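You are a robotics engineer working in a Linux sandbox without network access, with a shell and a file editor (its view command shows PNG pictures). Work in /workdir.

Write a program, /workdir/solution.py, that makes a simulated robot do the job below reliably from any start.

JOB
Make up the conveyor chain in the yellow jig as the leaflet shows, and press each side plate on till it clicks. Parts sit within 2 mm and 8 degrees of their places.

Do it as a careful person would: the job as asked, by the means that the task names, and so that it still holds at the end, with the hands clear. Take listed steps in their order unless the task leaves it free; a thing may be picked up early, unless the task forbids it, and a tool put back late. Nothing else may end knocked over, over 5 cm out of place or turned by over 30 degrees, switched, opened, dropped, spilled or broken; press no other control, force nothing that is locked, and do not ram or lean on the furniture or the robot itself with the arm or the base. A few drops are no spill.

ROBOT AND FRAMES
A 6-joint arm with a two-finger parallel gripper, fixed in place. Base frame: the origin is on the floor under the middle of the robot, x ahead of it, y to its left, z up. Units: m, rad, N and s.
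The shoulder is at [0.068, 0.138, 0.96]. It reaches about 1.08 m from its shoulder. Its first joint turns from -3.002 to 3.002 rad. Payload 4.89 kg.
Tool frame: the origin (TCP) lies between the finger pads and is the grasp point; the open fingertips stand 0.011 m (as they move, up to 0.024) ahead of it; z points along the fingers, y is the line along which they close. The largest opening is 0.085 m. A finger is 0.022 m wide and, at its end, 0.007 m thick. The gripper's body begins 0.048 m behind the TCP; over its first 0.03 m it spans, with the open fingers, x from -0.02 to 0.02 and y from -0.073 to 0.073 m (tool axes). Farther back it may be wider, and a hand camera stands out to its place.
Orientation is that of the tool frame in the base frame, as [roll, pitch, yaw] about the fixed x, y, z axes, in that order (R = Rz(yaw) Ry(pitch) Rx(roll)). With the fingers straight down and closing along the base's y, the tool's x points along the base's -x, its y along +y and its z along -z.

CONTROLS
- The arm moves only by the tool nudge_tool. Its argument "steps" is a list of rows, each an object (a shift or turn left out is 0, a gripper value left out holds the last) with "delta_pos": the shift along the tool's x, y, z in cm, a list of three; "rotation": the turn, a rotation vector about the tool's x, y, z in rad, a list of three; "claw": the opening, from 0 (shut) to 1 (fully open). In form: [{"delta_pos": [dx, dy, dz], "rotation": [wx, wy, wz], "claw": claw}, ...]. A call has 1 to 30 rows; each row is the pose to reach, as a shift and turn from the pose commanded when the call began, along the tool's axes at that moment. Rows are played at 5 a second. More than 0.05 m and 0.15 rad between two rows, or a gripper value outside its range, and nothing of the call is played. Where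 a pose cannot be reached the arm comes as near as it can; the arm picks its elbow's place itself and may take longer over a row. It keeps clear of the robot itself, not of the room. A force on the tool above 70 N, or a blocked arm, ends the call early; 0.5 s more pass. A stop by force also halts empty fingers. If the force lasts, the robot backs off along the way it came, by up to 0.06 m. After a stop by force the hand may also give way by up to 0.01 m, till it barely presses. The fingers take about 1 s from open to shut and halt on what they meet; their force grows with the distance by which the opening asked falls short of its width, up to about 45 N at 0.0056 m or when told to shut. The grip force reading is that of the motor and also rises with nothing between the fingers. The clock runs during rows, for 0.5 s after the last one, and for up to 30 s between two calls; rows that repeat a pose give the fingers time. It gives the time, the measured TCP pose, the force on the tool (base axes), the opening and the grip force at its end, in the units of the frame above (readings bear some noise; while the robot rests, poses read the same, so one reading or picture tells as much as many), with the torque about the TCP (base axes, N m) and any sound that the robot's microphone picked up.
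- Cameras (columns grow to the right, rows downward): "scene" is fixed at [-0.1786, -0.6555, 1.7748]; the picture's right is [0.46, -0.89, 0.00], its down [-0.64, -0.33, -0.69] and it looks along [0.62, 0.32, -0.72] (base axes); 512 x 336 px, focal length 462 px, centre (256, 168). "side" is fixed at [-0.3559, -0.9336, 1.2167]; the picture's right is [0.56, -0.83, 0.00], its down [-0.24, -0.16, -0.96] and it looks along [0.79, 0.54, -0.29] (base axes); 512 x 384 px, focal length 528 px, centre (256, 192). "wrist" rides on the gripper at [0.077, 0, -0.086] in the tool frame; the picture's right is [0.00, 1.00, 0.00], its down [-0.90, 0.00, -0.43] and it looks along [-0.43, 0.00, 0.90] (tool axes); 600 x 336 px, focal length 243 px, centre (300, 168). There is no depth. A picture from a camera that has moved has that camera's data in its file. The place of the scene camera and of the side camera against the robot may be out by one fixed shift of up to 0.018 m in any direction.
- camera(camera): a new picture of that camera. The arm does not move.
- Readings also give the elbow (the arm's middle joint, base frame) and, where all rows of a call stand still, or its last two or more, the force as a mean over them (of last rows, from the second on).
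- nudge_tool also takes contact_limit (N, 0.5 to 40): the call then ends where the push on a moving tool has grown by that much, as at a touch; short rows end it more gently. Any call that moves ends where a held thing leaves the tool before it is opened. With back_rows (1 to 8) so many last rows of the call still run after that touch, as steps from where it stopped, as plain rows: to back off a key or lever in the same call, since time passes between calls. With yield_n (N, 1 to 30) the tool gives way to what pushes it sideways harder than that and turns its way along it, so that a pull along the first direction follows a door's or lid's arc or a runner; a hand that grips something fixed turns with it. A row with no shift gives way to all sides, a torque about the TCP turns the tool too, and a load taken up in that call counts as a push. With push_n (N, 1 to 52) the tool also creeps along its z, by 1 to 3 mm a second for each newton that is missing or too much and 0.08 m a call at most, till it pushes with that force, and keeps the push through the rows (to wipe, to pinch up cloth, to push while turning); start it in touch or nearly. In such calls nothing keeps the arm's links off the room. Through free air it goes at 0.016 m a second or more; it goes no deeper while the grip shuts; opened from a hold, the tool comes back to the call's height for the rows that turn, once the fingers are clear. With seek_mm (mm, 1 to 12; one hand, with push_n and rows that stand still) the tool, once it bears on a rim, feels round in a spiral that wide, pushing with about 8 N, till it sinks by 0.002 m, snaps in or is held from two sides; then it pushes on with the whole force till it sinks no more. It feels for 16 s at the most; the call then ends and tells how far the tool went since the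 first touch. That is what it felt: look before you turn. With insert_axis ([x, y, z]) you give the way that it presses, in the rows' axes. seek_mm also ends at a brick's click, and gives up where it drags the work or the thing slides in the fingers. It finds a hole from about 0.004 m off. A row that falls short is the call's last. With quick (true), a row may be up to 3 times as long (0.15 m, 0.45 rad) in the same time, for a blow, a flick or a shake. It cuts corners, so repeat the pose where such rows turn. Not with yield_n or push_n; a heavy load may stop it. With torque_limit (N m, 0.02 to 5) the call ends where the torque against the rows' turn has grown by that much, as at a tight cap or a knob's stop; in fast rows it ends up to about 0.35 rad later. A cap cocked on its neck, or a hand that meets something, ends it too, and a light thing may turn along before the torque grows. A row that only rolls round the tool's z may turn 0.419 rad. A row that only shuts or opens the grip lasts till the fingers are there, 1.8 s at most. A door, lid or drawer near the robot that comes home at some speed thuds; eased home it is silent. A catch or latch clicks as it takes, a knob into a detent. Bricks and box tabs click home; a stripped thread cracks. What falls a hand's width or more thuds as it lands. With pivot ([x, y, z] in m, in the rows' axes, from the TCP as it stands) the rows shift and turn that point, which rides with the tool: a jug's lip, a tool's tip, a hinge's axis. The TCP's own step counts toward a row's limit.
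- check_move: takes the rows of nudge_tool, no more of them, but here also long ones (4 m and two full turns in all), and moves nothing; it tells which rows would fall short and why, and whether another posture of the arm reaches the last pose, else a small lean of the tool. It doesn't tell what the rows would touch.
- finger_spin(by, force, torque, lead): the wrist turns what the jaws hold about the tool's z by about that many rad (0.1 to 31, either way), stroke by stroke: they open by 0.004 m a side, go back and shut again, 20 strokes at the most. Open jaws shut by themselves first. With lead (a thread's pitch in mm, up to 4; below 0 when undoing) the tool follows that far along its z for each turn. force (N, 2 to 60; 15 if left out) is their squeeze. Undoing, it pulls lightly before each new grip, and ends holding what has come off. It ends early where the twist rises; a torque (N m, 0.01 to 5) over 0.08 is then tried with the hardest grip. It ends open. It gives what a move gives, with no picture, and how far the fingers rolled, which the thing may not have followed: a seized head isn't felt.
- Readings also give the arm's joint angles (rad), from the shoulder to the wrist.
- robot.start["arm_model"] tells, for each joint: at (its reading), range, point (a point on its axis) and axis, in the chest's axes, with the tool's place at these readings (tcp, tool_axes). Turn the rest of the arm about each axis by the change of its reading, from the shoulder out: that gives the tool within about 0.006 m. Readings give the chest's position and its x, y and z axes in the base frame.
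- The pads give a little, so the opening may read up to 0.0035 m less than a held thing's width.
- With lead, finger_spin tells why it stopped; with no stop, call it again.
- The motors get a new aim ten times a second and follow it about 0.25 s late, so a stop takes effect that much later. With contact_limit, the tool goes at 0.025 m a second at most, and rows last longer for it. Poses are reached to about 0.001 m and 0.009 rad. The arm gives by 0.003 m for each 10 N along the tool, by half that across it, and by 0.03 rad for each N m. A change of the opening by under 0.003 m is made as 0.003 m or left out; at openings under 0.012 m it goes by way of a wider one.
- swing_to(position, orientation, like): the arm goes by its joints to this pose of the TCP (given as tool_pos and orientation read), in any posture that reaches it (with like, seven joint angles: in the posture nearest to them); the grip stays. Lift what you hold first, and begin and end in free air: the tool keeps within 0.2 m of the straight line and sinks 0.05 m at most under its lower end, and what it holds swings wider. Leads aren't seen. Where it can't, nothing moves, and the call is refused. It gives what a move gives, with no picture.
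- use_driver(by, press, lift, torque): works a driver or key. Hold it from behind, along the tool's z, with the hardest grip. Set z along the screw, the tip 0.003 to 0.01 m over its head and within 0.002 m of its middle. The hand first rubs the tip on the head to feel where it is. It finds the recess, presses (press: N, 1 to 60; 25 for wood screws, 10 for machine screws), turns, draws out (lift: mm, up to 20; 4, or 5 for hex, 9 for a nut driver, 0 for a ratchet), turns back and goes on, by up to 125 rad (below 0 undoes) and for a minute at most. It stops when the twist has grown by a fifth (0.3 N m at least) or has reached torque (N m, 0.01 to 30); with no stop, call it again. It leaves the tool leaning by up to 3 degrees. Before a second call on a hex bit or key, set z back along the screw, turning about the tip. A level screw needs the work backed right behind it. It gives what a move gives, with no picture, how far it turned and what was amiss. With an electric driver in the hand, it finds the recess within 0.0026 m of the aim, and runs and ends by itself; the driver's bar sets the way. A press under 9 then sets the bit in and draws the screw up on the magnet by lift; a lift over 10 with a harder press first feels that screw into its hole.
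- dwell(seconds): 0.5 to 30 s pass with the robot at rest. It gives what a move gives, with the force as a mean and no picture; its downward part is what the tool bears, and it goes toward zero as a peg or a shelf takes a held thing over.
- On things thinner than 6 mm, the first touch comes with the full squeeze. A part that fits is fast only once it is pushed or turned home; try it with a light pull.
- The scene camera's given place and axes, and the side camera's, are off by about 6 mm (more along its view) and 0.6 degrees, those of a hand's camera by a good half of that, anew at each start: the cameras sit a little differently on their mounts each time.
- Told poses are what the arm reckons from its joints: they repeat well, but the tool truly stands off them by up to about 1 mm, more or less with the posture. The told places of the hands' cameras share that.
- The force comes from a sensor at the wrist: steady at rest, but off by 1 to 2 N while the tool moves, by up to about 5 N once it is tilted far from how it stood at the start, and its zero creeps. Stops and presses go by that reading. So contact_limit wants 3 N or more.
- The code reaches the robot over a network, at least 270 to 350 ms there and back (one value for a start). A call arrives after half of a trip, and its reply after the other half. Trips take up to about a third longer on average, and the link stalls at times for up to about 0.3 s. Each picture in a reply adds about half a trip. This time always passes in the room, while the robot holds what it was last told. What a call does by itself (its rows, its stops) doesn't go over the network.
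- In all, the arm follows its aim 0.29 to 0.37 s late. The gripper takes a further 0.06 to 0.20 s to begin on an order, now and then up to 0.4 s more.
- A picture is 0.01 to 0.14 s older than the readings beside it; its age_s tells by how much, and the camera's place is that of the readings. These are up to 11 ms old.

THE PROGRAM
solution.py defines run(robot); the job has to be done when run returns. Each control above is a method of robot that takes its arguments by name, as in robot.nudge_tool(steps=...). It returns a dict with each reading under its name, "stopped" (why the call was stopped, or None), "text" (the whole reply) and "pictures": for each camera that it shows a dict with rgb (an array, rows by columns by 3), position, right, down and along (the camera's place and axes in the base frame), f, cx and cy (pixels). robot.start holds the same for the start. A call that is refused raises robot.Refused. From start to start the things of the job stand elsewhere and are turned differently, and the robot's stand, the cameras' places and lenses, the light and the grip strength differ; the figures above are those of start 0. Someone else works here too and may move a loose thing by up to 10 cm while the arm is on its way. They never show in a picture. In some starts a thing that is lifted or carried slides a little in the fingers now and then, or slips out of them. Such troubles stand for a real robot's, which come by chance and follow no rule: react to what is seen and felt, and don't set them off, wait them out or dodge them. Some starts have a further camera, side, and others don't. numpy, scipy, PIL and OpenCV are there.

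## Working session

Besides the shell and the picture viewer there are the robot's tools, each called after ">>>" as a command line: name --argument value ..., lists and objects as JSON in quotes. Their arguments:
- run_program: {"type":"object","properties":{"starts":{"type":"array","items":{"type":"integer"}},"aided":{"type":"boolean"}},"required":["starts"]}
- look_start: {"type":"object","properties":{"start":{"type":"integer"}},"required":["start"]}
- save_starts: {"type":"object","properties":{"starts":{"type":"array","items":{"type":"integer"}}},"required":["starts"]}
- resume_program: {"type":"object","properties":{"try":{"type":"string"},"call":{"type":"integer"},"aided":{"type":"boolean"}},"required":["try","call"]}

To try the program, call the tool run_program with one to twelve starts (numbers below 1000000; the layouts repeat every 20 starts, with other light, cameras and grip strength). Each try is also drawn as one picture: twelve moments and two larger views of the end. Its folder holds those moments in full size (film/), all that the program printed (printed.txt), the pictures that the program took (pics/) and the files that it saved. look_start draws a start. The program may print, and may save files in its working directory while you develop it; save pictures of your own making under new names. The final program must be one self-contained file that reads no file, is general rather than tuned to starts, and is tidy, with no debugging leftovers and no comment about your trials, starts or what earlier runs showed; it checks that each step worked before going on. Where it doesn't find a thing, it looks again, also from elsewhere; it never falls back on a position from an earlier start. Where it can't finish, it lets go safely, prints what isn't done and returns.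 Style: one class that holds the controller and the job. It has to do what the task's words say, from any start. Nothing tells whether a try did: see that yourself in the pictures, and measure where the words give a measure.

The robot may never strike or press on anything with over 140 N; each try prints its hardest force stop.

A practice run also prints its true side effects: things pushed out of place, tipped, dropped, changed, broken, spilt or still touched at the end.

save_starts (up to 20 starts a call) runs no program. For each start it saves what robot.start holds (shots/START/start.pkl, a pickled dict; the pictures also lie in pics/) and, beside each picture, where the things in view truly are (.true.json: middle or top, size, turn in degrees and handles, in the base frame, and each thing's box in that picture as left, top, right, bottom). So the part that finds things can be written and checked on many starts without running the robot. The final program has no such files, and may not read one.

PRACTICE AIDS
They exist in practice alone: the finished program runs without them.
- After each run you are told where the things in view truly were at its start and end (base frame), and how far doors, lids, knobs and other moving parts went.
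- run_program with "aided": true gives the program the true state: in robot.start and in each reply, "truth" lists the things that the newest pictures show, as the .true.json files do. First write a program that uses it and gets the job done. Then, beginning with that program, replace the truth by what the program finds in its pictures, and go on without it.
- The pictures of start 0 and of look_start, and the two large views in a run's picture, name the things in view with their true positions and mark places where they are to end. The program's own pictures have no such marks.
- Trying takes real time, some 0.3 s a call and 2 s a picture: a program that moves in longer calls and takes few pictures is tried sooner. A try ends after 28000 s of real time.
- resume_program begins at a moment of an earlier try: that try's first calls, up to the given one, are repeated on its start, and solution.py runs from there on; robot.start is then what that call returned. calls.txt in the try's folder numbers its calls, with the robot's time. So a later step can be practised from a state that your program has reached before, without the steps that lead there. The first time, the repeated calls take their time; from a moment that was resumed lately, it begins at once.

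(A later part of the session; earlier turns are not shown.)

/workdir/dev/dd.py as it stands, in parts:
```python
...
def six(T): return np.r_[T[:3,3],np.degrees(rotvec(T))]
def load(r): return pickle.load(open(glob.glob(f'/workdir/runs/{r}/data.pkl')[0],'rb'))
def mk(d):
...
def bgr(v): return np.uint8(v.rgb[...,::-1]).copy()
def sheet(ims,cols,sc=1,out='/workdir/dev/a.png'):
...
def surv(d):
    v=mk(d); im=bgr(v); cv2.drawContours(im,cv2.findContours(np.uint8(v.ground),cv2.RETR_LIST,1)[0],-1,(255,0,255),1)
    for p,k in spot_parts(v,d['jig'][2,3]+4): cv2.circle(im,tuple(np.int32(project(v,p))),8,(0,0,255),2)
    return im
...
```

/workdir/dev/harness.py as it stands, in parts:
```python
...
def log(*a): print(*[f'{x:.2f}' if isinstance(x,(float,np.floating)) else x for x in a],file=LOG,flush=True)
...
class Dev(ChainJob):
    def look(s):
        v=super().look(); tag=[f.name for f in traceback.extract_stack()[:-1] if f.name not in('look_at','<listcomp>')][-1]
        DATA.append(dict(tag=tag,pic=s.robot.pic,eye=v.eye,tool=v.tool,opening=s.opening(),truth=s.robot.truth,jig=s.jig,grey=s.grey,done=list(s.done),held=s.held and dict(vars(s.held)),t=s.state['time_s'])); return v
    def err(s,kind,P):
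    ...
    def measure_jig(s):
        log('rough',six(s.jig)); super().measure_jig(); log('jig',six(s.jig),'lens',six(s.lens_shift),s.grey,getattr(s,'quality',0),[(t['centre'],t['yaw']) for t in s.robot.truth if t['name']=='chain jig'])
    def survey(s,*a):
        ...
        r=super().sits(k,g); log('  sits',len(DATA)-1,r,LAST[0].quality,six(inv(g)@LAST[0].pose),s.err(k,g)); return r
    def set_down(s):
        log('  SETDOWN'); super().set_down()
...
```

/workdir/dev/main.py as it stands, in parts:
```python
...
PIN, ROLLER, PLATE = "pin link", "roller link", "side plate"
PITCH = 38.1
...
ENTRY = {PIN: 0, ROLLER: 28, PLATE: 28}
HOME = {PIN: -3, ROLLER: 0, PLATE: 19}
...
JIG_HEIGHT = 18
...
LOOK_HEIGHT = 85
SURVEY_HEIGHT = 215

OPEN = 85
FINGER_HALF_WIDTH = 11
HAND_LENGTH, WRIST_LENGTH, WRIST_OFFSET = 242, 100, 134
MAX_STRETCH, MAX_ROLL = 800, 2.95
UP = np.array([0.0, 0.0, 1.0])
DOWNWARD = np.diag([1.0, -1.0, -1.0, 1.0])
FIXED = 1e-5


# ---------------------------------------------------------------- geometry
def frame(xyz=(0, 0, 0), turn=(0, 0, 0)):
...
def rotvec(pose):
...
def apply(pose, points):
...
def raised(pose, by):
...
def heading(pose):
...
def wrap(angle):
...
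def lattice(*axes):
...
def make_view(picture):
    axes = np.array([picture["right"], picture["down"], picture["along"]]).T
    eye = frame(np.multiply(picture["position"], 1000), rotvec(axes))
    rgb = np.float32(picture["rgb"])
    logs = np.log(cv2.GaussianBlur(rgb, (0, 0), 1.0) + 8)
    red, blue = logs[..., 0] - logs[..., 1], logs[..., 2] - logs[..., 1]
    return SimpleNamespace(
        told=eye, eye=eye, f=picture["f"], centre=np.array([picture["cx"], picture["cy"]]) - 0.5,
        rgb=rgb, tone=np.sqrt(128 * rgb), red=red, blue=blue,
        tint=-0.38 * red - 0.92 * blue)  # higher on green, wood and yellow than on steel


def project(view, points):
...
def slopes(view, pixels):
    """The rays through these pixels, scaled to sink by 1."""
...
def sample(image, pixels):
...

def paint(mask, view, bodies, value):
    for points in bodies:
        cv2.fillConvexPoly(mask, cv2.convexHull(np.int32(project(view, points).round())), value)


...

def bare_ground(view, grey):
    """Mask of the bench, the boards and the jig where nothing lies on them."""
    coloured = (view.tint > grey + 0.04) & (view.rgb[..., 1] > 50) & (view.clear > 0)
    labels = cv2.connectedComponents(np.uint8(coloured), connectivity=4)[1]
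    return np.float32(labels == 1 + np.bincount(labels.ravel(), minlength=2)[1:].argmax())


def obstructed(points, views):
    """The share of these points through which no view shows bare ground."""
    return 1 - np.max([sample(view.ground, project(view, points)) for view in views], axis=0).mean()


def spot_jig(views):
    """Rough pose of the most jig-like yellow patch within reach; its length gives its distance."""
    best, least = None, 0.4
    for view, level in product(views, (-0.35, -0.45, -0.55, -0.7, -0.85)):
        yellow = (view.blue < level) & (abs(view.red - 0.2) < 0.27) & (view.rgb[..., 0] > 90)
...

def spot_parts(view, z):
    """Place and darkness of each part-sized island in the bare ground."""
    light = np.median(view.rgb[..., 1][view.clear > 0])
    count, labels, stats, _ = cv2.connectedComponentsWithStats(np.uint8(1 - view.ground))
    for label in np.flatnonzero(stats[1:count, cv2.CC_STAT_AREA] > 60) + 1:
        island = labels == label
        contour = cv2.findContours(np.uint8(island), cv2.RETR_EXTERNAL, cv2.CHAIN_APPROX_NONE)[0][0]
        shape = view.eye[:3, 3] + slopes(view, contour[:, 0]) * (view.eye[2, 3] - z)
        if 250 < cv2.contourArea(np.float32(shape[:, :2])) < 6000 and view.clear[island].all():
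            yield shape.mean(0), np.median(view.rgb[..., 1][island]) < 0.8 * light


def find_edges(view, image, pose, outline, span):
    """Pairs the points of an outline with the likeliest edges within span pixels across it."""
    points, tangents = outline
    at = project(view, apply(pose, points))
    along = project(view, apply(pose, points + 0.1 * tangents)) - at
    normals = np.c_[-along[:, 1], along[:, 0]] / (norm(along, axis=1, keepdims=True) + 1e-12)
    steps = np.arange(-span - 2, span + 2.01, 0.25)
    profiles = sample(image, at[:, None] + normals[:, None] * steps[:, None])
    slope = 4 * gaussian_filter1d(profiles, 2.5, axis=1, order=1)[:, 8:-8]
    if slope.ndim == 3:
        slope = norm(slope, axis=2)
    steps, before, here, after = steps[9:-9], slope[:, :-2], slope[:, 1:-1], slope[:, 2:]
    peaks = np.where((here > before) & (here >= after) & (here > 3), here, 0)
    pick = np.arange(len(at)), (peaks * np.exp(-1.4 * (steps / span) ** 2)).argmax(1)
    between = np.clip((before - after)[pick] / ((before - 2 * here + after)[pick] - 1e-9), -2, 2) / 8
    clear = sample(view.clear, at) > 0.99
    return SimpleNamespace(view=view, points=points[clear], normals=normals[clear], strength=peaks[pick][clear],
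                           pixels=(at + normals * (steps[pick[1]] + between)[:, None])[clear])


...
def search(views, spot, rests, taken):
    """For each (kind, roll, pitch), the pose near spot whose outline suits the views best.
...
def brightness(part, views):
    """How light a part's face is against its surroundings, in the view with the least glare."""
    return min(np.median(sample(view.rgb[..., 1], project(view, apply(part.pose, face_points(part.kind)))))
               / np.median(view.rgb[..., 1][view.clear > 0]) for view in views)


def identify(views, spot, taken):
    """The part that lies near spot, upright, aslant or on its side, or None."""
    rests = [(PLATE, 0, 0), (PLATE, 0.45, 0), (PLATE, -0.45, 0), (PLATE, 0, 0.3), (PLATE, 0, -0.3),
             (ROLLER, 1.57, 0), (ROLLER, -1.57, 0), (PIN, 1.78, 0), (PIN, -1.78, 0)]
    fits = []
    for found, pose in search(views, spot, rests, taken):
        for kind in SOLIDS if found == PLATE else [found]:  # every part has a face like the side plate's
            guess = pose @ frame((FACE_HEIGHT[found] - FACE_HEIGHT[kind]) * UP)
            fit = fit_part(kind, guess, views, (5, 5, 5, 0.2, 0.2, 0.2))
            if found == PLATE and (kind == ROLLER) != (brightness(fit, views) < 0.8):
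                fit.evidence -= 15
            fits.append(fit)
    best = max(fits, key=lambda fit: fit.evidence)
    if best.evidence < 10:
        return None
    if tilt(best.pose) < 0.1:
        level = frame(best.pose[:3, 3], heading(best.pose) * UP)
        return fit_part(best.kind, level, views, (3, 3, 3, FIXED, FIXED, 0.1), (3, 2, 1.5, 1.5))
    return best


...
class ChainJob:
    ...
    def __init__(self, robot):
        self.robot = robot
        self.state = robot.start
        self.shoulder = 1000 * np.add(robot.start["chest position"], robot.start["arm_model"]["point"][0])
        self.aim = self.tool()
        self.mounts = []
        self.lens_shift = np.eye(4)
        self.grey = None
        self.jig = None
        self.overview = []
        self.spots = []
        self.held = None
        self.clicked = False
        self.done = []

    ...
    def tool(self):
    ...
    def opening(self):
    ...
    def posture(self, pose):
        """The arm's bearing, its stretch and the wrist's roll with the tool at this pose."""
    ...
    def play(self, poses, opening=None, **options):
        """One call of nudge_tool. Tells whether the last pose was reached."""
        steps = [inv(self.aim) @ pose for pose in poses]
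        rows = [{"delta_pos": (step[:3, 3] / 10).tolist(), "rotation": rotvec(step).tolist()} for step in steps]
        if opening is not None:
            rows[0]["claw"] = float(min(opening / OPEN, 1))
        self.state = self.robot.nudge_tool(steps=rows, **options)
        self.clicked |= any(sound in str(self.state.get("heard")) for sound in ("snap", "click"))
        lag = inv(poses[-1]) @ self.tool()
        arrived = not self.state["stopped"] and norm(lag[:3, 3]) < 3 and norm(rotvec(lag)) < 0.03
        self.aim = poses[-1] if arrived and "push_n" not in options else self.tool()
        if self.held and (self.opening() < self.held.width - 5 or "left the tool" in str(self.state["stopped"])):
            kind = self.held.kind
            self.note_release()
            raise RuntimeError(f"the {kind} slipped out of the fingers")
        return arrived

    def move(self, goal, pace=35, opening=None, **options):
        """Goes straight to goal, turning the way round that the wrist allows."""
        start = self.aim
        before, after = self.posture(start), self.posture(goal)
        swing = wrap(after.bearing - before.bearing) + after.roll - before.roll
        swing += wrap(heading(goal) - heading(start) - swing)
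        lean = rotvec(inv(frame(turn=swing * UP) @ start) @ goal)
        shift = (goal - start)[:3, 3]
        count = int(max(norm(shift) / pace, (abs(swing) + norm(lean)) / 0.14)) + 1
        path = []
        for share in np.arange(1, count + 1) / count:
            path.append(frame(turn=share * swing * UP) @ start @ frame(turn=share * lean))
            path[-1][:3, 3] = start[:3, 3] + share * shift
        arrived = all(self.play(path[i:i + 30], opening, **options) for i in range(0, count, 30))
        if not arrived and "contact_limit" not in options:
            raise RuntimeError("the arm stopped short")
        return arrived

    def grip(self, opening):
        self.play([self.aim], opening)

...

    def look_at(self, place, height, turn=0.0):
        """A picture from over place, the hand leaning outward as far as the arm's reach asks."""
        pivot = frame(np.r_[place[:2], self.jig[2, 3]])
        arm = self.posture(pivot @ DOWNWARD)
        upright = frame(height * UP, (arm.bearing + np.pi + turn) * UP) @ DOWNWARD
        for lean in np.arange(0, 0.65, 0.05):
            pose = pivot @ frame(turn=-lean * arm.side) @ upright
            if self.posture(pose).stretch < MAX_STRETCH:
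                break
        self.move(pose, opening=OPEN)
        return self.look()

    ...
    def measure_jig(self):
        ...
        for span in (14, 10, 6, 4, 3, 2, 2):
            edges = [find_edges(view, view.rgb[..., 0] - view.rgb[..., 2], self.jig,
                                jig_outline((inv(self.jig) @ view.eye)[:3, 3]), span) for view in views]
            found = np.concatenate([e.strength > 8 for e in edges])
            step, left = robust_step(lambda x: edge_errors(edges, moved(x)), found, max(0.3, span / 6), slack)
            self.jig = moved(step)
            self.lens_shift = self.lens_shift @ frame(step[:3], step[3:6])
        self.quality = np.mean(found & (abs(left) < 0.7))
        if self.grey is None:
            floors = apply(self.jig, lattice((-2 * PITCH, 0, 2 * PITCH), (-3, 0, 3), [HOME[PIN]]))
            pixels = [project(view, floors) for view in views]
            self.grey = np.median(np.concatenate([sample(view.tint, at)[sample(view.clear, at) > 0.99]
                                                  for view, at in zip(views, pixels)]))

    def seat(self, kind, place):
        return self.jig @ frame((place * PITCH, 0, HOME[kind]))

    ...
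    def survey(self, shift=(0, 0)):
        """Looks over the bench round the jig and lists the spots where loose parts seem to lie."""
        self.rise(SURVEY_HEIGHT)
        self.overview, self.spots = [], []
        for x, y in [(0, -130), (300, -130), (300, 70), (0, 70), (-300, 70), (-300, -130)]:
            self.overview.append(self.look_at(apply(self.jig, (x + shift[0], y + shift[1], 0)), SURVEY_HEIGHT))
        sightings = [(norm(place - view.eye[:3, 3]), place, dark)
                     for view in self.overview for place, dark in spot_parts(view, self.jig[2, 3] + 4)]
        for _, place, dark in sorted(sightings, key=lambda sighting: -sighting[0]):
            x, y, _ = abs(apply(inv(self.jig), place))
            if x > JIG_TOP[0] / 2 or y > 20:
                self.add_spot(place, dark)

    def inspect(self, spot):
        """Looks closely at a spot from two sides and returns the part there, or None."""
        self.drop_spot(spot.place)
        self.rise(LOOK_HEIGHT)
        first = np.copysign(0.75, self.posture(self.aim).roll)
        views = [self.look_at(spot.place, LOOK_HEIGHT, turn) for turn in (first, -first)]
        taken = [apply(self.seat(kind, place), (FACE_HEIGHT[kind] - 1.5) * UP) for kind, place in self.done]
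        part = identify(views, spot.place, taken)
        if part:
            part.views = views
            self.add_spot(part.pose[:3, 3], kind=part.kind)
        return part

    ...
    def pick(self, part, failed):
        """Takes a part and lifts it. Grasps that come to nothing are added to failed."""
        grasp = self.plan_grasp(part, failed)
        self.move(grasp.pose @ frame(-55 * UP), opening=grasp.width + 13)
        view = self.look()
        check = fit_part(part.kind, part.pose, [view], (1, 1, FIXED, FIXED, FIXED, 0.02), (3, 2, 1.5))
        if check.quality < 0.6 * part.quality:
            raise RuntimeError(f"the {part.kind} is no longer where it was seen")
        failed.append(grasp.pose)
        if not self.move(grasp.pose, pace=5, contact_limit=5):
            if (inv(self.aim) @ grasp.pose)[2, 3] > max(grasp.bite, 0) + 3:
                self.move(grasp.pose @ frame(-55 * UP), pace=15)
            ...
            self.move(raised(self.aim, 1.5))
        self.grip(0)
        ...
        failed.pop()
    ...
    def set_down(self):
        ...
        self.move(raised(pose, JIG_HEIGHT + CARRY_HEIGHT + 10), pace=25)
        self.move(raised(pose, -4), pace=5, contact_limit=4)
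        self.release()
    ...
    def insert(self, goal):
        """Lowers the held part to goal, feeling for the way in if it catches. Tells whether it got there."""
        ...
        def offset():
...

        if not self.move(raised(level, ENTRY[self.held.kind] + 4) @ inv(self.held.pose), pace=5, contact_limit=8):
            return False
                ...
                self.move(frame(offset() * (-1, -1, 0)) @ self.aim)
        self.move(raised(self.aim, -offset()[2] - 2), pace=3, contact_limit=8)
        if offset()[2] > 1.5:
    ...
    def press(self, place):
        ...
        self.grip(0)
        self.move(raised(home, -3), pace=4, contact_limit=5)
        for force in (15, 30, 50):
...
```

```bash
cd /workdir && cat > dev/ed.py <<'E'
def edit(*pairs,f='/workdir/dev/main.py'):
    s=open(f).read()
    for a,b in zip(pairs[::2],pairs[1::2]):
        if isinstance(a,tuple):
            i=s.index(a[0]); j=s.index(a[1],i+1); s=s[:i]+b+s[j:]
        else:
            assert s.count(a)==1,(s.count(a),a); s=s.replace(a,b)
    open(f,'w').write(s)
E
python - <<'E'
import sys; sys.path.insert(0,'dev')
from ed import edit
edit('''        lag = inv(poses[-1]) @ self.tool()
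        arrived = not self.state["stopped"] and norm(lag[:3, 3]) < 3 and norm(rotvec(lag)) < 0.03
        self.aim = poses[-1] if arrived and "push_n" not in options else self.tool()
        if self.held and (self.opening() < self.held.width - 5 or "left the tool" in str(self.state["stopped"])):
''','''        stopped = self.state["stopped"] or ""
        lag = inv(poses[-1]) @ self.tool()
        turned = norm(rotvec(lag)) < 0.03
        arrived = turned and norm(lag[:3, 3]) < 2.5 and not stopped
        if arrived:  # aim follows the commanded pose, from which the next call's rows are reckoned
            self.aim = poses[-1]
        elif turned and "measured" not in stopped:
            self.aim = poses[-1] @ frame(lag[:3, 3])
        else:
            self.aim = self.tool()
        if self.held and (self.opening() < self.held.width - 5 or "left the tool" in stopped):
''',
('    def move(self, goal','    def grip('),'''    def path_to(self, goal, pace):
        """Poses on the straight way to goal, turning the way round that the wrist allows."""
        before, after = self.posture(self.aim), self.posture(goal)
        swing = wrap(after.bearing - before.bearing) + after.roll - before.roll
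        swing += wrap(heading(goal) - heading(self.aim) - swing)
        lean = rotvec(inv(frame(turn=swing * UP) @ self.aim) @ goal)
        shift = (goal - self.aim)[:3, 3]
        count = int(max(norm(shift) / pace, (abs(swing) + norm(lean)) / 0.14)) + 1
        path = []
        for share in np.arange(1, count + 1) / count:
            path.append(frame(turn=share * swing * UP) @ self.aim @ frame(turn=share * lean))
            path[-1][:3, 3] = self.aim[:3, 3] + share * shift
        return path

    def move(self, goal, pace=35, opening=None):
        """Goes to goal through free air."""
        for _ in range(4):
            path = self.path_to(goal, pace)
            if self.play(path[:MAX_ROWS], opening) and len(path) <= MAX_ROWS:
                return
            if self.state["stopped"]:
                break
        raise RuntimeError("the arm stopped short")

    def feel(self, goal, force, pace=5):
        """Goes slowly toward goal. Tells whether it met this force on the way."""
        pace = max(pace, norm((goal - self.aim)[:3, 3]) / (MAX_ROWS - 1))
        self.play(self.path_to(goal, pace), contact_limit=force)
        return bool(self.state["stopped"])

''',
'OPEN = 85\n','OPEN = 85\nMAX_ROWS = 30\n',
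'if not self.move(grasp.pose, pace=5, contact_limit=5):','if self.feel(grasp.pose, 5):',
'self.move(raised(pose, -4), pace=5, contact_limit=4)','self.feel(raised(pose, -4), 4)',
'if not self.move(raised(level, ENTRY[self.held.kind] + 4) @ inv(self.held.pose), pace=5, contact_limit=8):','if self.feel(raised(level, ENTRY[self.held.kind] + 4) @ inv(self.held.pose), 8):',
'self.move(raised(self.aim, -offset()[2] - 2), pace=3, contact_limit=8)','self.feel(raised(self.aim, -offset()[2] - 2), 8, pace=3)',
'self.move(raised(home, -3), pace=4, contact_limit=5)','self.feel(raised(home, -3), 5, pace=4)',
('def bare_ground','def obstructed'),'''def bare_ground(view, grey):
    """Mask of the bench, the boards and the jig where nothing lies on them."""
    coloured = (view.tint > grey + 0.04) & (view.rgb[..., 1] > 0.3 * view.light) & (view.clear > 0)
    labels = cv2.connectedComponents(np.uint8(coloured), connectivity=4)[1]
    return np.float32(labels == 1 + np.bincount(labels.ravel(), minlength=2)[1:].argmax())


def bench_top(view, colour):
    """Mask of the bench's top with all that is on it: the hull of what has its colour."""
    bare = np.uint8(view.ground * (abs(view.red - colour) < 0.1))
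    points = cv2.findNonZero(cv2.morphologyEx(bare, cv2.MORPH_OPEN, np.ones((7, 7))))
    top = np.zeros_like(view.ground)
    return top if points is None else cv2.fillConvexPoly(top, cv2.convexHull(points), 1)


''',
('def spot_parts','def find_edges'),'''def spot_parts(view, z):
    """Place and darkness of each part-sized island in the bare ground."""
    covered = np.uint8(view.bench * (1 - view.ground))
    count, labels = cv2.connectedComponents(cv2.morphologyEx(covered, cv2.MORPH_OPEN, np.ones((4, 4))))
    for island in (np.uint8(labels == label) for label in range(1, count)):
        shore = cv2.dilate(island, np.ones((9, 9))) > cv2.dilate(island, np.ones((5, 5)))
        contour = cv2.findContours(island, cv2.RETR_EXTERNAL, cv2.CHAIN_APPROX_NONE)[0][0]
        shape = view.eye[:3, 3] + slopes(view, contour[:, 0]) * (view.eye[2, 3] - z)
        area = cv2.contourArea(np.float32(shape[:, :2]))
        if 300 < area < 6000 and view.ground[shore].mean() > 0.6 and view.clear[shore].all():
            if view.red[island > 0].max() < 0.6:
                yield shape.mean(0), np.median(view.rgb[..., 1][island > 0]) < DARK * view.light


''',
'''rgb=rgb, tone=np.sqrt(128 * rgb), red=red, blue=blue,''','''rgb=rgb, tone=np.sqrt(128 * rgb), light=np.median(rgb[:200, :, 1]), red=red, blue=blue,''',
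'''
               / np.median(view.rgb[..., 1][view.clear > 0]) for view in views)''','''
               / view.light for view in views)''',
'(brightness(fit, views) < 0.8)','(brightness(fit, views) < DARK)',
'FIXED = 1e-5\n','FIXED = 1e-5\nDARK = 0.85\n',
'''        self.grey = None
''','''        self.grey = self.bench_colour = None
''',
('''        if self.grey is None:
            floors''','    def seat('),'''        if self.grey is None:
            places = (-2 * PITCH, 0, 2 * PITCH)
            self.grey = typical(views, "tint", apply(self.jig, lattice(places, (-3, 0, 3), [HOME[PIN]])))
            self.bench_colour = typical(views, "red", apply(self.jig, lattice(places, (-90, -70, 70, 90), [-JIG_HEIGHT])))

''',
'def paint(','''def typical(views, layer, points):
    """The median of a layer of the views at these points."""
    pixels = [(view, project(view, points)) for view in views]
    return np.median(np.concatenate([sample(getattr(view, layer), at)[sample(view.clear, at) > 0.99]
                                     for view, at in pixels]))


def paint(''',
'''    def look_at(self, place, height, turn=0.0):''','''    def look_at(self, place, height, facing):''',
'''        arm = self.posture(pivot @ DOWNWARD)
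        upright = frame(height * UP, (arm.bearing + np.pi + turn) * UP) @ DOWNWARD
        for lean in np.arange(0, 0.65, 0.05):
            pose = pivot @ frame(turn=-lean * arm.side) @ upright
''','''        side = self.posture(pivot @ DOWNWARD).side
        for lean in np.arange(0, 0.65, 0.05):
            pose = pivot @ frame(turn=-lean * side) @ frame(height * UP, facing * UP) @ DOWNWARD
''',
'''        for x, y in [(0, -130), (300, -130), (300, 70), (0, 70), (-300, 70), (-300, -130)]:
            self.overview.append(self.look_at(apply(self.jig, (x + shift[0], y + shift[1], 0)), SURVEY_HEIGHT))
''','''        for x, y in np.add([(0, -150), (300, -150), (300, 60), (0, 60), (-300, 60), (-300, -150)], shift):
            view = self.look_at(apply(self.jig, (x, y, 0)), SURVEY_HEIGHT, heading(self.jig) - np.pi / 2)
            view.bench = bench_top(view, self.bench_colour)
            view.ground *= view.bench
            self.overview.append(view)
''',
'''        first = np.copysign(0.75, self.posture(self.aim).roll)
        views = [self.look_at(spot.place, LOOK_HEIGHT, turn) for turn in (first, -first)]
''','''        facing = self.posture(frame(spot.place) @ DOWNWARD).bearing + np.pi
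        aside = np.copysign(0.75, self.posture(self.aim).roll)
        views = [self.look_at(spot.place, LOOK_HEIGHT, facing + turn) for turn in (aside, -aside)]
''')
edit("    v=mk(d); im=bgr(v); cv2.draw","    v=mk(d); v.bench=bench_top(v,d.get('bc',-.14)); v.ground*=v.bench; im=bgr(v); cv2.draw",f='dev/dd.py')
edit("grey=s.grey,","grey=s.grey,bc=s.bench_colour,","s.grey,getattr","s.grey,s.bench_colour,getattr",
"    def set_down(s):","""    def play(s,poses,*a,**k):
        r=super().play(poses,*a,**k)
        if not r and not k and not s.state['stopped']: log('      short',s.state['time_s'],six(inv(poses[-1])@s.tool()),s.state['text'].split('\\n')[10:-3])
        return r
    def set_down(s):""",f='dev/harness.py')
from dd import *
D=load('009_start30'); E=load('009_start37')
sheet([surv(d) for d in D[10:16]+D[106:112]+E[10:16]],3,.7)
E
cat dev/main.py dev/harness.py > solution.py
```

```text
(no output)
```

View /workdir/dev/a.png

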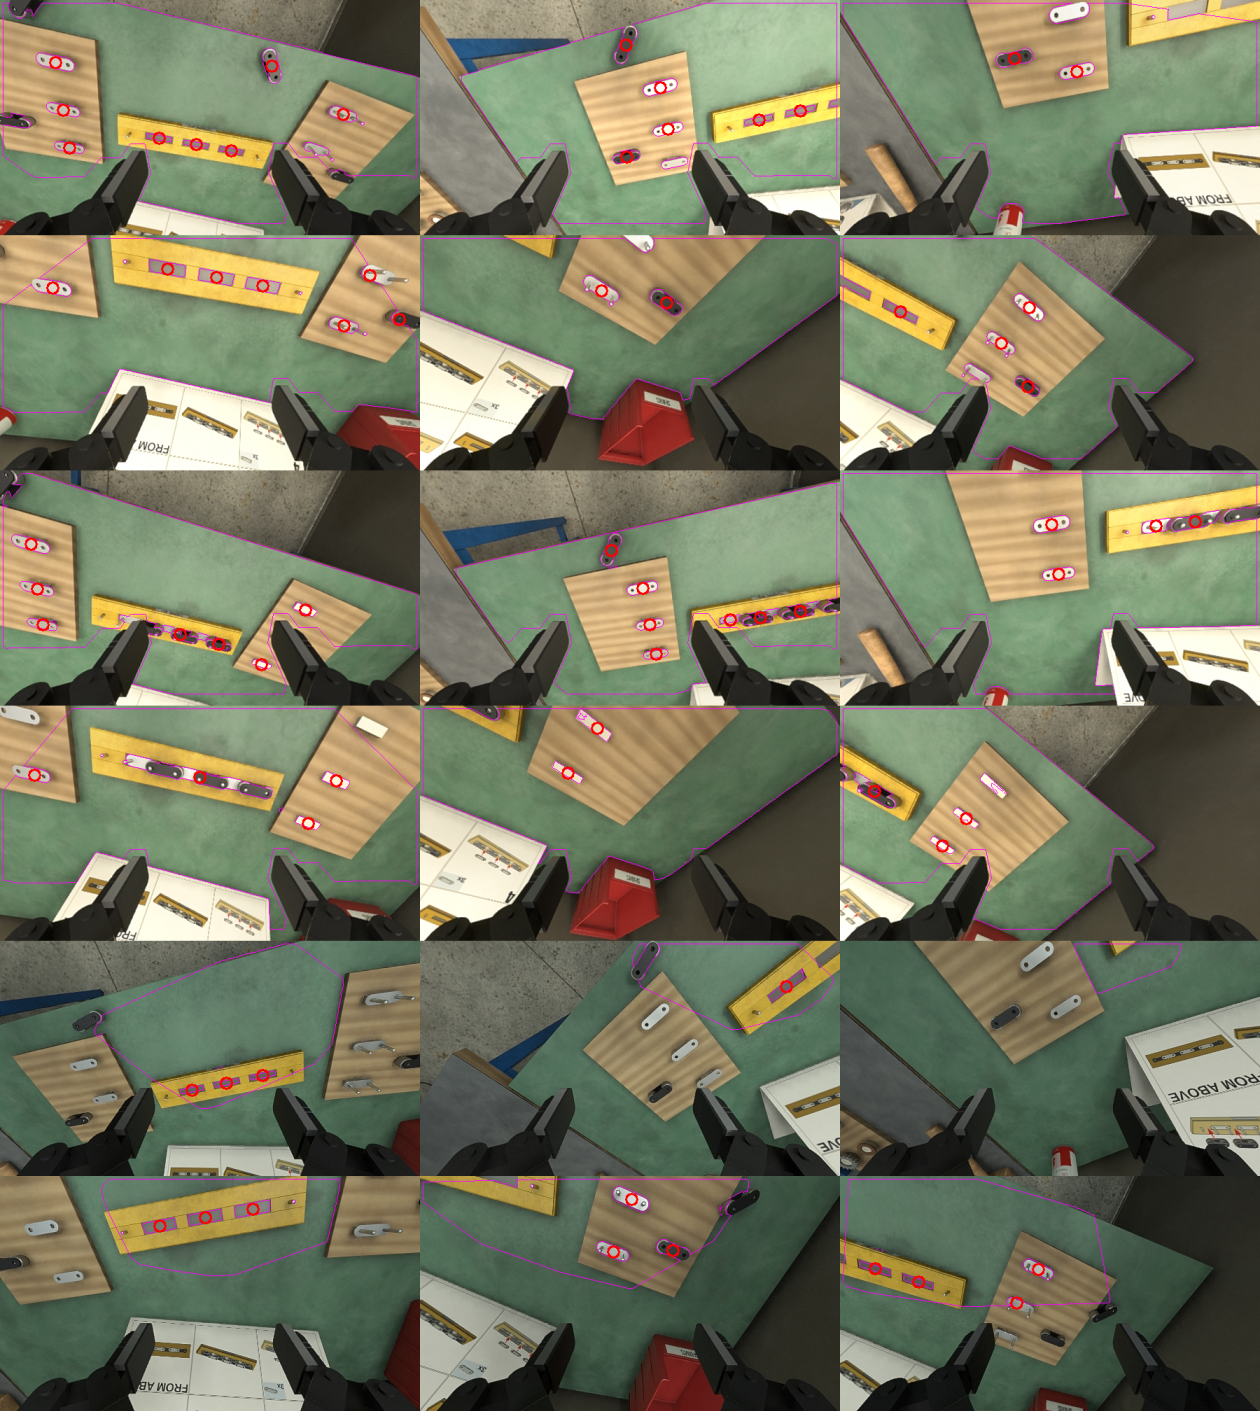

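```bash
cd /workdir && python - <<'E'
import sys; sys.path.insert(0,'dev')
from ed import edit
edit('''def bench_top(view, colour):
    """Mask of the bench's top with all that is on it: the hull of what has its colour."""
    bare = np.uint8(view.ground * (abs(view.red - colour) < 0.1))''','''def bench_top(view, redness):
    """Mask of the bench's top with all that is on it: the hull of the ground that is about as green."""
    bare = np.uint8(view.ground * (view.red < redness + 0.07))''')
s=open('dev/main.py').read().replace('bench_colour','bench_red'); open('dev/main.py','w').write(s)
s=open('dev/harness.py').read().replace('bench_colour','bench_red'); open('dev/harness.py','w').write(s)
E
cat dev/main.py dev/harness.py > solution.py
cat > dev/rep.py <<'E'
# rep.py RUNPREFIX : short report per run
import sys,glob,re,numpy as np
for d in sorted(glob.glob(f'/workdir/runs/{sys.argv[1]}*'),key=lambda d:(d.split('_start')[0],int(d.split('start')[-1]))):
    L=[re.sub(' +',' ',l.strip()) for l in open(d+'/dbg.txt')]; T='\n'.join(L)
    f=lambda p:[float(x) for x in re.findall(p,T)] or [np.nan]
    print(d.split('/')[-1],'jigq',f(r'jig .*\] \S+ \S+ (\S+) \['),'spots',f(r'survey (\d+)'),'ev',min(f(r' ev (\S+)')),'brR',max(f(r'roller link .* br (\S+)')),'brP',min(f(r'(?:pin link|plate) .* br (\S+)')),'chk',min(f(r'pick check (\S+)')),'sit',min(f(r'sits \d+ \w+ (\S+)')),'seek',T.count('seek_mm'),'none',T.count('NONE'),'down',T.count('SETDOWN'),'snap',f(r"push_n': (\d+)\} None snap"))
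    for l in L:
        m=re.match(r'held \d+ (\w+) \[(.*?)\]',l)
        if 'SETBACK' in l or 'Error' in l or 'False' in l or (m and max(abs(float(x)) for x in m[2].split())>2): print('    ',l[:200])
        elif (m:=re.search(r'TRUE \w+ d=\[(.*?)\]',l)) and max(abs(float(x)) for x in m[1].split())>1.9: print('    !',l[:200])
E
```

```text
(no output)
```

>>> run_program --starts '[34,40,41,42,43,44,46,48]' --aided true

```text
start 34: the program ran to its end; ended at 574 s after 303 calls; force stops 0; side effects: none; picture: runs/011_start34/film.png
truly, at the start (base frame, m): chain jig middle [0.438, 0.481, 0.757], turned -45.0 degrees; pin link middle [0.17, 0.592, 0.775], turned -47.0 degrees; pin link middle [0.232, 0.65, 0.775], turned -47.0 degrees; pin link middle [0.295, 0.708, 0.775], turned -47.0 degrees; roller link middle [0.224, 0.546, 0.75], turned -149.0 degrees; roller link middle [0.201, 0.75, 0.762], turned -47.0 degrees; roller link middle [0.434, 0.288, 0.75], turned 63.0 degrees; roller link middle [0.692, 0.247, 0.762], turned -41.0 degrees; side plate middle [0.535, 0.212, 0.766], turned -41.0 degrees; side plate middle [0.591, 0.276, 0.766], turned -41.0 degrees; side plate middle [0.647, 0.34, 0.766], turned -41.0 degrees; parts board middle [0.202, 0.683, 0.75], turned -47.0 degrees
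truly, at the end (base frame, m): chain jig middle [0.438, 0.481, 0.757], turned -45.0 degrees; pin link middle [0.385, 0.535, 0.77], turned -45.0 degrees; pin link middle [0.439, 0.481, 0.77], turned -45.0 degrees; pin link middle [0.493, 0.427, 0.77], turned -45.0 degrees; roller link middle [0.412, 0.508, 0.768], turned 135.0 degrees; roller link middle [0.466, 0.454, 0.768], turned 135.0 degrees; roller link middle [0.358, 0.562, 0.768], turned 136.0 degrees; roller link middle [0.52, 0.4, 0.768], turned -46.0 degrees; side plate middle [0.493, 0.427, 0.779], turned -45.0 degrees; side plate middle [0.439, 0.481, 0.779], turned -45.0 degrees; side plate middle [0.385, 0.535, 0.779], turned 135.0 degrees; parts board middle [0.625, 0.246, 0.752], turned -41.0 degrees; chain leaflet middle [0.694, 0.685, 0.873], turned -34.0 degrees; parts board middle [0.202, 0.683, 0.75], turned -47.0 degrees
Trying again: the roller link did not go in.
Trying again: the side plate slipped out of the fingers.
The chain is made up and all side plates clicked.

start 40: the program ran to its end; ended at 639 s after 337 calls; force stops 0; side effects: none; picture: runs/011_start40/film.png
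truly, at the start (base frame, m): chain jig middle [0.728, -0.262, 0.757], turned -135.0 degrees; pin link middle [0.825, -0.004, 0.775], turned -128.0 degrees; pin link middle [0.892, -0.057, 0.775], turned -128.0 degrees; pin link middle [0.959, -0.109, 0.775], turned -128.0 degrees; roller link middle [0.844, 0.075, 0.762], turned -135.0 degrees; roller link middle [0.986, -0.01, 0.762], turned -128.0 degrees; roller link middle [0.402, -0.526, 0.75], turned -49.0 degrees; roller link middle [0.495, -0.516, 0.762], turned -135.0 degrees; side plate middle [0.47, -0.357, 0.766], turned -135.0 degrees; side plate middle [0.53, -0.417, 0.766], turned -135.0 degrees; side plate middle [0.59, -0.477, 0.766], turned -135.0 degrees
truly, at the end (base frame, m): chain jig middle [0.728, -0.262, 0.757], turned -135.0 degrees; pin link middle [0.782, -0.208, 0.77], turned -135.0 degrees; pin link middle [0.729, -0.262, 0.77], turned -135.0 degrees; pin link middle [0.675, -0.316, 0.77], turned -135.0 degrees; roller link middle [0.702, -0.289, 0.768], turned -135.0 degrees; roller link middle [0.756, -0.235, 0.768], turned 46.0 degrees; roller link middle [0.648, -0.343, 0.768], turned 44.0 degrees; roller link middle [0.809, -0.181, 0.768], turned 45.0 degrees; side plate middle [0.729, -0.262, 0.779], turned 45.0 degrees; side plate middle [0.782, -0.208, 0.779], turned -135.0 degrees; side plate middle [0.675, -0.316, 0.779], turned 45.0 degrees; parts board middle [0.499, -0.449, 0.752], turned -135.0 degrees; chain leaflet middle [0.953, -0.472, 0.873], turned -125.0 degrees; parts board middle [0.92, -0.021, 0.75], turned -128.0 degrees
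Trying again: the side plate slipped out of the fingers.
The chain is made up and all side plates clicked.

start 41: the program ran to its end; ended at 433 s after 245 calls; force stops 0; side effects: none; picture: runs/011_start41/film.png
truly, at the start (base frame, m): chain jig middle [0.438, 0.339, 0.757], turned -45.0 degrees; pin link middle [0.165, 0.458, 0.775], turned -50.0 degrees; pin link middle [0.23, 0.513, 0.775], turned -50.0 degrees; pin link middle [0.295, 0.568, 0.775], turned -50.0 degrees; roller link middle [0.457, 0.435, 0.75], turned 178.0 degrees; roller link middle [0.203, 0.614, 0.762], turned -50.0 degrees; roller link middle [0.431, 0.224, 0.75], turned -43.0 degrees; roller link middle [0.697, 0.089, 0.762], turned -46.0 degrees; side plate middle [0.537, 0.068, 0.766], turned -46.0 degrees; side plate middle [0.599, 0.127, 0.766], turned -46.0 degrees; side plate middle [0.66, 0.185, 0.766], turned -46.0 degrees; parts board middle [0.201, 0.547, 0.75], turned -50.0 degrees; chain leaflet middle [0.658, 0.569, 0.873], turned -45.0 degrees
truly, at the end (base frame, m): chain jig middle [0.438, 0.34, 0.757], turned -45.0 degrees; pin link middle [0.385, 0.394, 0.77], turned -45.0 degrees; pin link middle [0.493, 0.286, 0.77], turned -45.0 degrees; pin link middle [0.439, 0.34, 0.77], turned -45.0 degrees; roller link middle [0.412, 0.367, 0.768], turned 135.0 degrees; roller link middle [0.466, 0.313, 0.768], turned 135.0 degrees; roller link middle [0.358, 0.421, 0.768], turned -44.0 degrees; roller link middle [0.52, 0.259, 0.768], turned -46.0 degrees; side plate middle [0.493, 0.286, 0.779], turned -45.0 degrees; side plate middle [0.385, 0.394, 0.779], turned -45.0 degrees; side plate middle [0.439, 0.34, 0.779], turned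 -45.0 degrees; parts board middle [0.63, 0.094, 0.752], turned -46.0 degrees; chain leaflet middle [0.658, 0.569, 0.873], turned -45.0 degrees
The chain is made up and all side plates clicked.

start 42: the program ran to its end; ended at 457 s after 242 calls; force stops 0; side effects: none; picture: runs/011_start42/film.png
truly, at the start (base frame, m): chain jig middle [0.474, 0.516, 0.757], turned -45.0 degrees; pin link middle [0.227, 0.618, 0.775], turned -40.0 degrees; pin link middle [0.281, 0.683, 0.775], turned -40.0 degrees; pin link middle [0.335, 0.749, 0.775], turned -40.0 degrees; roller link middle [0.309, 0.477, 0.75], turned 169.0 degrees; roller link middle [0.237, 0.778, 0.762], turned -40.0 degrees; roller link middle [0.761, 0.207, 0.75], turned -116.0 degrees; roller link middle [0.722, 0.27, 0.762], turned -53.0 degrees; side plate middle [0.561, 0.268, 0.766], turned -53.0 degrees; side plate middle [0.629, 0.319, 0.766], turned -53.0 degrees; side plate middle [0.697, 0.37, 0.766], turned -53.0 degrees; parts board middle [0.656, 0.283, 0.752], turned -53.0 degrees
truly, at the end (base frame, m): chain jig middle [0.474, 0.516, 0.757], turned -45.0 degrees; pin link middle [0.42, 0.57, 0.77], turned -45.0 degrees; pin link middle [0.474, 0.517, 0.77], turned -45.0 degrees; pin link middle [0.528, 0.463, 0.77], turned -45.0 degrees; roller link middle [0.393, 0.597, 0.768], turned -45.0 degrees; roller link middle [0.447, 0.544, 0.768], turned 135.0 degrees; roller link middle [0.555, 0.436, 0.768], turned 135.0 degrees; roller link middle [0.501, 0.49, 0.768], turned -45.0 degrees; side plate middle [0.474, 0.517, 0.779], turned -45.0 degrees; side plate middle [0.42, 0.57, 0.779], turned 135.0 degrees; side plate middle [0.528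, 0.463, 0.779], turned -45.0 degrees; parts board middle [0.656, 0.283, 0.752], turned -53.0 degrees; chain leaflet middle [0.676, 0.74, 0.873], turned -36.0 degrees; parts board middle [0.247, 0.712, 0.75], turned -40.0 degrees
The chain is made up and all side plates clicked.

start 43: the program ran to its end; ended at 464 s after 241 calls; force stops 0; side effects: none; picture: runs/011_start43/film.png
truly, at the start (base frame, m): chain jig middle [0.474, 0.587, 0.757], turned -45.0 degrees; pin link middle [0.22, 0.686, 0.775], turned -38.0 degrees; pin link middle [0.273, 0.753, 0.775], turned -38.0 degrees; pin link middle [0.326, 0.819, 0.775], turned -38.0 degrees; roller link middle [0.31, 0.545, 0.75], turned 41.0 degrees; roller link middle [0.226, 0.847, 0.762], turned -38.0 degrees; roller link middle [0.382, 0.433, 0.75], turned -94.0 degrees; roller link middle [0.72, 0.322, 0.762], turned -44.0 degrees; side plate middle [0.561, 0.295, 0.766], turned -44.0 degrees; side plate middle [0.62, 0.356, 0.766], turned -44.0 degrees; side plate middle [0.679, 0.417, 0.766], turned -44.0 degrees
truly, at the end (base frame, m): chain jig middle [0.474, 0.587, 0.757], turned -45.0 degrees; pin link middle [0.42, 0.641, 0.77], turned -45.0 degrees; pin link middle [0.474, 0.588, 0.77], turned -45.0 degrees; pin link middle [0.528, 0.534, 0.77], turned -45.0 degrees; roller link middle [0.447, 0.614, 0.768], turned 135.0 degrees; roller link middle [0.501, 0.561, 0.768], turned 135.0 degrees; roller link middle [0.393, 0.668, 0.768], turned -45.0 degrees; roller link middle [0.555, 0.507, 0.768], turned -46.0 degrees; side plate middle [0.528, 0.534, 0.779], turned -45.0 degrees; side plate middle [0.474, 0.588, 0.779], turned -45.0 degrees; side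 plate middle [0.42, 0.641, 0.779], turned 135.0 degrees; parts board middle [0.652, 0.324, 0.752], turned -44.0 degrees; chain leaflet middle [0.693, 0.804, 0.873], turned -40.0 degrees; parts board middle [0.238, 0.781, 0.75], turned -38.0 degrees
The chain is made up and all side plates clicked.

start 44: the program ran to its end; ended at 550 s after 281 calls; force stops 0; side effects: none; picture: runs/011_start44/film.png
truly, at the start (base frame, m): chain jig middle [0.509, 0.339, 0.757], turned -45.0 degrees; pin link middle [0.247, 0.46, 0.775], turned -48.0 degrees; pin link middle [0.309, 0.518, 0.775], turned -48.0 degrees; pin link middle [0.372, 0.575, 0.775], turned -48.0 degrees; roller link middle [0.382, 0.331, 0.75], turned -14.0 degrees; roller link middle [0.278, 0.618, 0.762], turned -48.0 degrees; roller link middle [0.84, 0.195, 0.756], turned 27.0 degrees; roller link middle [0.77, 0.116, 0.762], turned -42.0 degrees; side plate middle [0.612, 0.082, 0.766], turned -42.0 degrees; side plate middle [0.669, 0.145, 0.766], turned -42.0 degrees; side plate middle [0.726, 0.209, 0.766], turned -42.0 degrees; parts board middle [0.279, 0.551, 0.75], turned -48.0 degrees; chain leaflet middle [0.742, 0.533, 0.873], turned -35.0 degrees
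truly, at the end (base frame, m): chain jig middle [0.509, 0.339, 0.757], turned -45.0 degrees; pin link middle [0.456, 0.394, 0.77], turned -45.0 degrees; pin link middle [0.51, 0.34, 0.77], turned -45.0 degrees; pin link middle [0.564, 0.286, 0.77], turned -45.0 degrees; roller link middle [0.59, 0.259, 0.768], turned -45.0 degrees; roller link middle [0.429, 0.421, 0.768], turned 136.0 degrees; roller link middle [0.537, 0.313, 0.768], turned -45.0 degrees; roller link middle [0.483, 0.367, 0.768], turned -45.0 degrees; side plate middle [0.51, 0.34, 0.779], turned -45.0 degrees; side plate middle [0.456, 0.394, 0.779], turned -45.0 degrees; side plate middle [0.564, 0.286, 0.779], turned -45.0 degrees; parts board middle [0.703, 0.115, 0.752], turned -42.0 degrees; chain leaflet middle [0.742, 0.533, 0.873], turned -35.0 degrees; parts board middle [0.279, 0.551, 0.75], turned -48.0 degrees
Trying again: the fingers missed the roller link.
The chain is made up and all side plates clicked.

start 46: the program ran to its end; ended at 458 s after 243 calls; force stops 0; side effects: none; picture: runs/011_start46/film.png
truly, at the start (base frame, m): chain jig middle [0.587, -0.403, 0.757], turned -135.0 degrees; pin link middle [0.695, -0.154, 0.775], turned -131.0 degrees; pin link middle [0.759, -0.209, 0.775], turned -131.0 degrees; pin link middle [0.824, -0.264, 0.775], turned -131.0 degrees; roller link middle [0.673, -0.047, 0.75], turned 59.0 degrees; roller link middle [0.855, -0.166, 0.762], turned -131.0 degrees; roller link middle [0.392, -0.706, 0.762], turned -112.0 degrees; roller link middle [0.343, -0.648, 0.762], turned -126.0 degrees; side plate middle [0.293, -0.495, 0.766], turned -126.0 degrees; side plate middle [0.362, -0.545, 0.766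], turned -126.0 degrees; side plate middle [0.431, -0.595, 0.766], turned -126.0 degrees; parts board middle [0.788, -0.175, 0.75], turned -131.0 degrees
truly, at the end (base frame, m): chain jig middle [0.587, -0.403, 0.757], turned -135.0 degrees; pin link middle [0.642, -0.349, 0.77], turned -135.0 degrees; pin link middle [0.588, -0.403, 0.77], turned -135.0 degrees; pin link middle [0.534, -0.457, 0.77], turned -135.0 degrees; roller link middle [0.561, -0.43, 0.768], turned -135.0 degrees; roller link middle [0.615, -0.376, 0.768], turned 45.0 degrees; roller link middle [0.507, -0.484, 0.768], turned -136.0 degrees; roller link middle [0.668, -0.322, 0.768], turned 46.0 degrees; side plate middle [0.534, -0.457, 0.779], turned -135.0 degrees; side plate middle [0.588, -0.403, 0.779], turned -135.0 degrees; side plate middle [0.642, -0.349, 0.779], turned 45.0 degrees; parts board middle [0.336, -0.581, 0.752], turned -126.0 degrees; chain leaflet middle [0.793, -0.652, 0.873], turned -131.0 degrees; parts board middle [0.788, -0.175, 0.75], turned -131.0 degrees
The chain is made up and all side plates clicked.

start 48: the program ran to its end; ended at 417 s after 231 calls; force stops 0; side effects: none; picture: runs/011_start48/film.png
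truly, at the start (base frame, m): chain jig middle [0.403, 0.375, 0.757], turned -45.0 degrees; pin link middle [0.153, 0.474, 0.775], turned -41.0 degrees; pin link middle [0.209, 0.538, 0.775], turned -41.0 degrees; pin link middle [0.265, 0.601, 0.775], turned -41.0 degrees; roller link middle [0.122, 0.442, 0.762], turned -54.0 degrees; roller link middle [0.167, 0.634, 0.762], turned -41.0 degrees; roller link middle [0.64, 0.288, 0.756], turned 6.0 degrees; roller link middle [0.659, 0.117, 0.762], turned -45.0 degrees; side plate middle [0.5, 0.092, 0.766], turned -45.0 degrees; side plate middle [0.56, 0.152, 0.766], turned -45.0 degrees; side plate middle [0.62, 0.213, 0.766], turned -45.0 degrees; parts board middle [0.175, 0.567, 0.75], turned -41.0 degrees
truly, at the end (base frame, m): chain jig middle [0.403, 0.375, 0.757], turned -45.0 degrees; pin link middle [0.35, 0.429, 0.77], turned -45.0 degrees; pin link middle [0.403, 0.375, 0.77], turned -45.0 degrees; pin link middle [0.457, 0.321, 0.77], turned -45.0 degrees; roller link middle [0.377, 0.402, 0.768], turned 136.0 degrees; roller link middle [0.43, 0.348, 0.768], turned 135.0 degrees; roller link middle [0.323, 0.456, 0.768], turned 136.0 degrees; roller link middle [0.484, 0.294, 0.768], turned -45.0 degrees; side plate middle [0.457, 0.321, 0.779], turned -45.0 degrees; side plate middle [0.403, 0.375, 0.779], turned -45.0 degrees; side plate middle [0.35, 0.429, 0.779], turned -45.0 degrees; parts board middle [0.592, 0.12, 0.752], turned -45.0 degrees; chain leaflet middle [0.619, 0.605, 0.873], turned -46.0 degrees; parts board middle [0.175, 0.567, 0.75], turned -41.0 degrees
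The chain is made up and all side plates clicked.
```

```bash
cd /workdir && python dev/rep.py 011
```

```text
011_start34 jigq [0.98, 0.99] spots [10.0] ev 29.65 brR 0.53 brP 1.12 chk 0.63 sit 0.63 seek 3 none 0 down 1 snap [15.0, 30.0, 30.0]
     insert False [1.03 0.28 1.83] [-0.1, -0.3, 0.5]
     insert False [1.86 0.08 1.72] [-0.6, 0.8, 0.2]
     SETBACK RuntimeError('the roller link did not go in')
     SETBACK RuntimeError('the side plate slipped out of the fingers')
     insert False [-1.93 0.95 1.81] [-0.3, -1.2, 0.6]
    ! held 89 True [-0.12 0.02 -0. 0. -0. -0.13] open 18.00 TRUE sid d=[-2.29 -0.14 -0.76] yaw0.0 tilt0
011_start40 jigq [0.98] spots [9.0, 5.0, 6.0] ev 35.5 brR 0.45 brP 1.2 chk 0.66 sit 0.72 seek 2 none 4 down 2 snap [30.0, 30.0, 15.0]
     held 19 True [ 0.07 -0.28 0. -0. 0. 4.95] open 44.10 TRUE pin d=[-0.35 0.26 -0.15] yaw0.0 tilt0
     held 35 True [ 0.19 -0.31 -0. -0. -0. 3.78] open 44.10 TRUE pin d=[-0.35 -0.27 -0.54] yaw0.2 tilt0
    ! held 85 True [ 1.8 0.18 0. 0. -0. 0.12] open 18.10 TRUE sid d=[-2.23 0.33 -2.4 ] yaw-0.2 tilt0
     insert False [ 2.45 -0.58 2.66] [-0.1, 0.2, 2.2]
    ! held 86 True [-0.23 -0.07 -0. 0. -0. 0. ] open 18.10 TRUE sid d=[-1.33 -0.05 -2.37] yaw0.2 tilt0
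     insert False [ 2.53 -0.64 2.57] [1.0, 0.9, 1.6]
     SETBACK RuntimeError('the side plate slipped out of the fingers')
011_start41 jigq [0.98] spots [10.0] ev 38.45 brR 0.42 brP 1.15 chk 0.7 sit 0.71 seek 0 none 0 down 0 snap [30.0, 30.0, 30.0]
011_start42 jigq [0.96] spots [10.0] ev 37.49 brR 0.49 brP 1.11 chk 0.69 sit 0.7 seek 0 none 0 down 0 snap [30.0, 30.0, 15.0]
011_start43 jigq [0.95] spots [10.0] ev 31.99 brR 0.46 brP 1.14 chk 0.66 sit 0.71 seek 1 none 0 down 0 snap [15.0, 30.0, 30.0]
011_start44 jigq [0.97] spots [10.0, 7.0] ev 33.83 brR 0.54 brP 1.18 chk 0.7 sit 0.73 seek 0 none 4 down 0 snap [30.0, 15.0, 15.0]
     SETBACK RuntimeError('the fingers missed the roller link')
011_start46 jigq [0.97] spots [10.0] ev 44.24 brR 0.56 brP 1.08 chk 0.78 sit 0.76 seek 0 none 0 down 0 snap [30.0, 30.0, 30.0]
011_start48 jigq [0.97] spots [10.0] ev 37.37 brR 0.55 brP 1.18 chk 0.72 sit 0.77 seek 0 none 0 down 0 snap [30.0, 30.0, 30.0]
```

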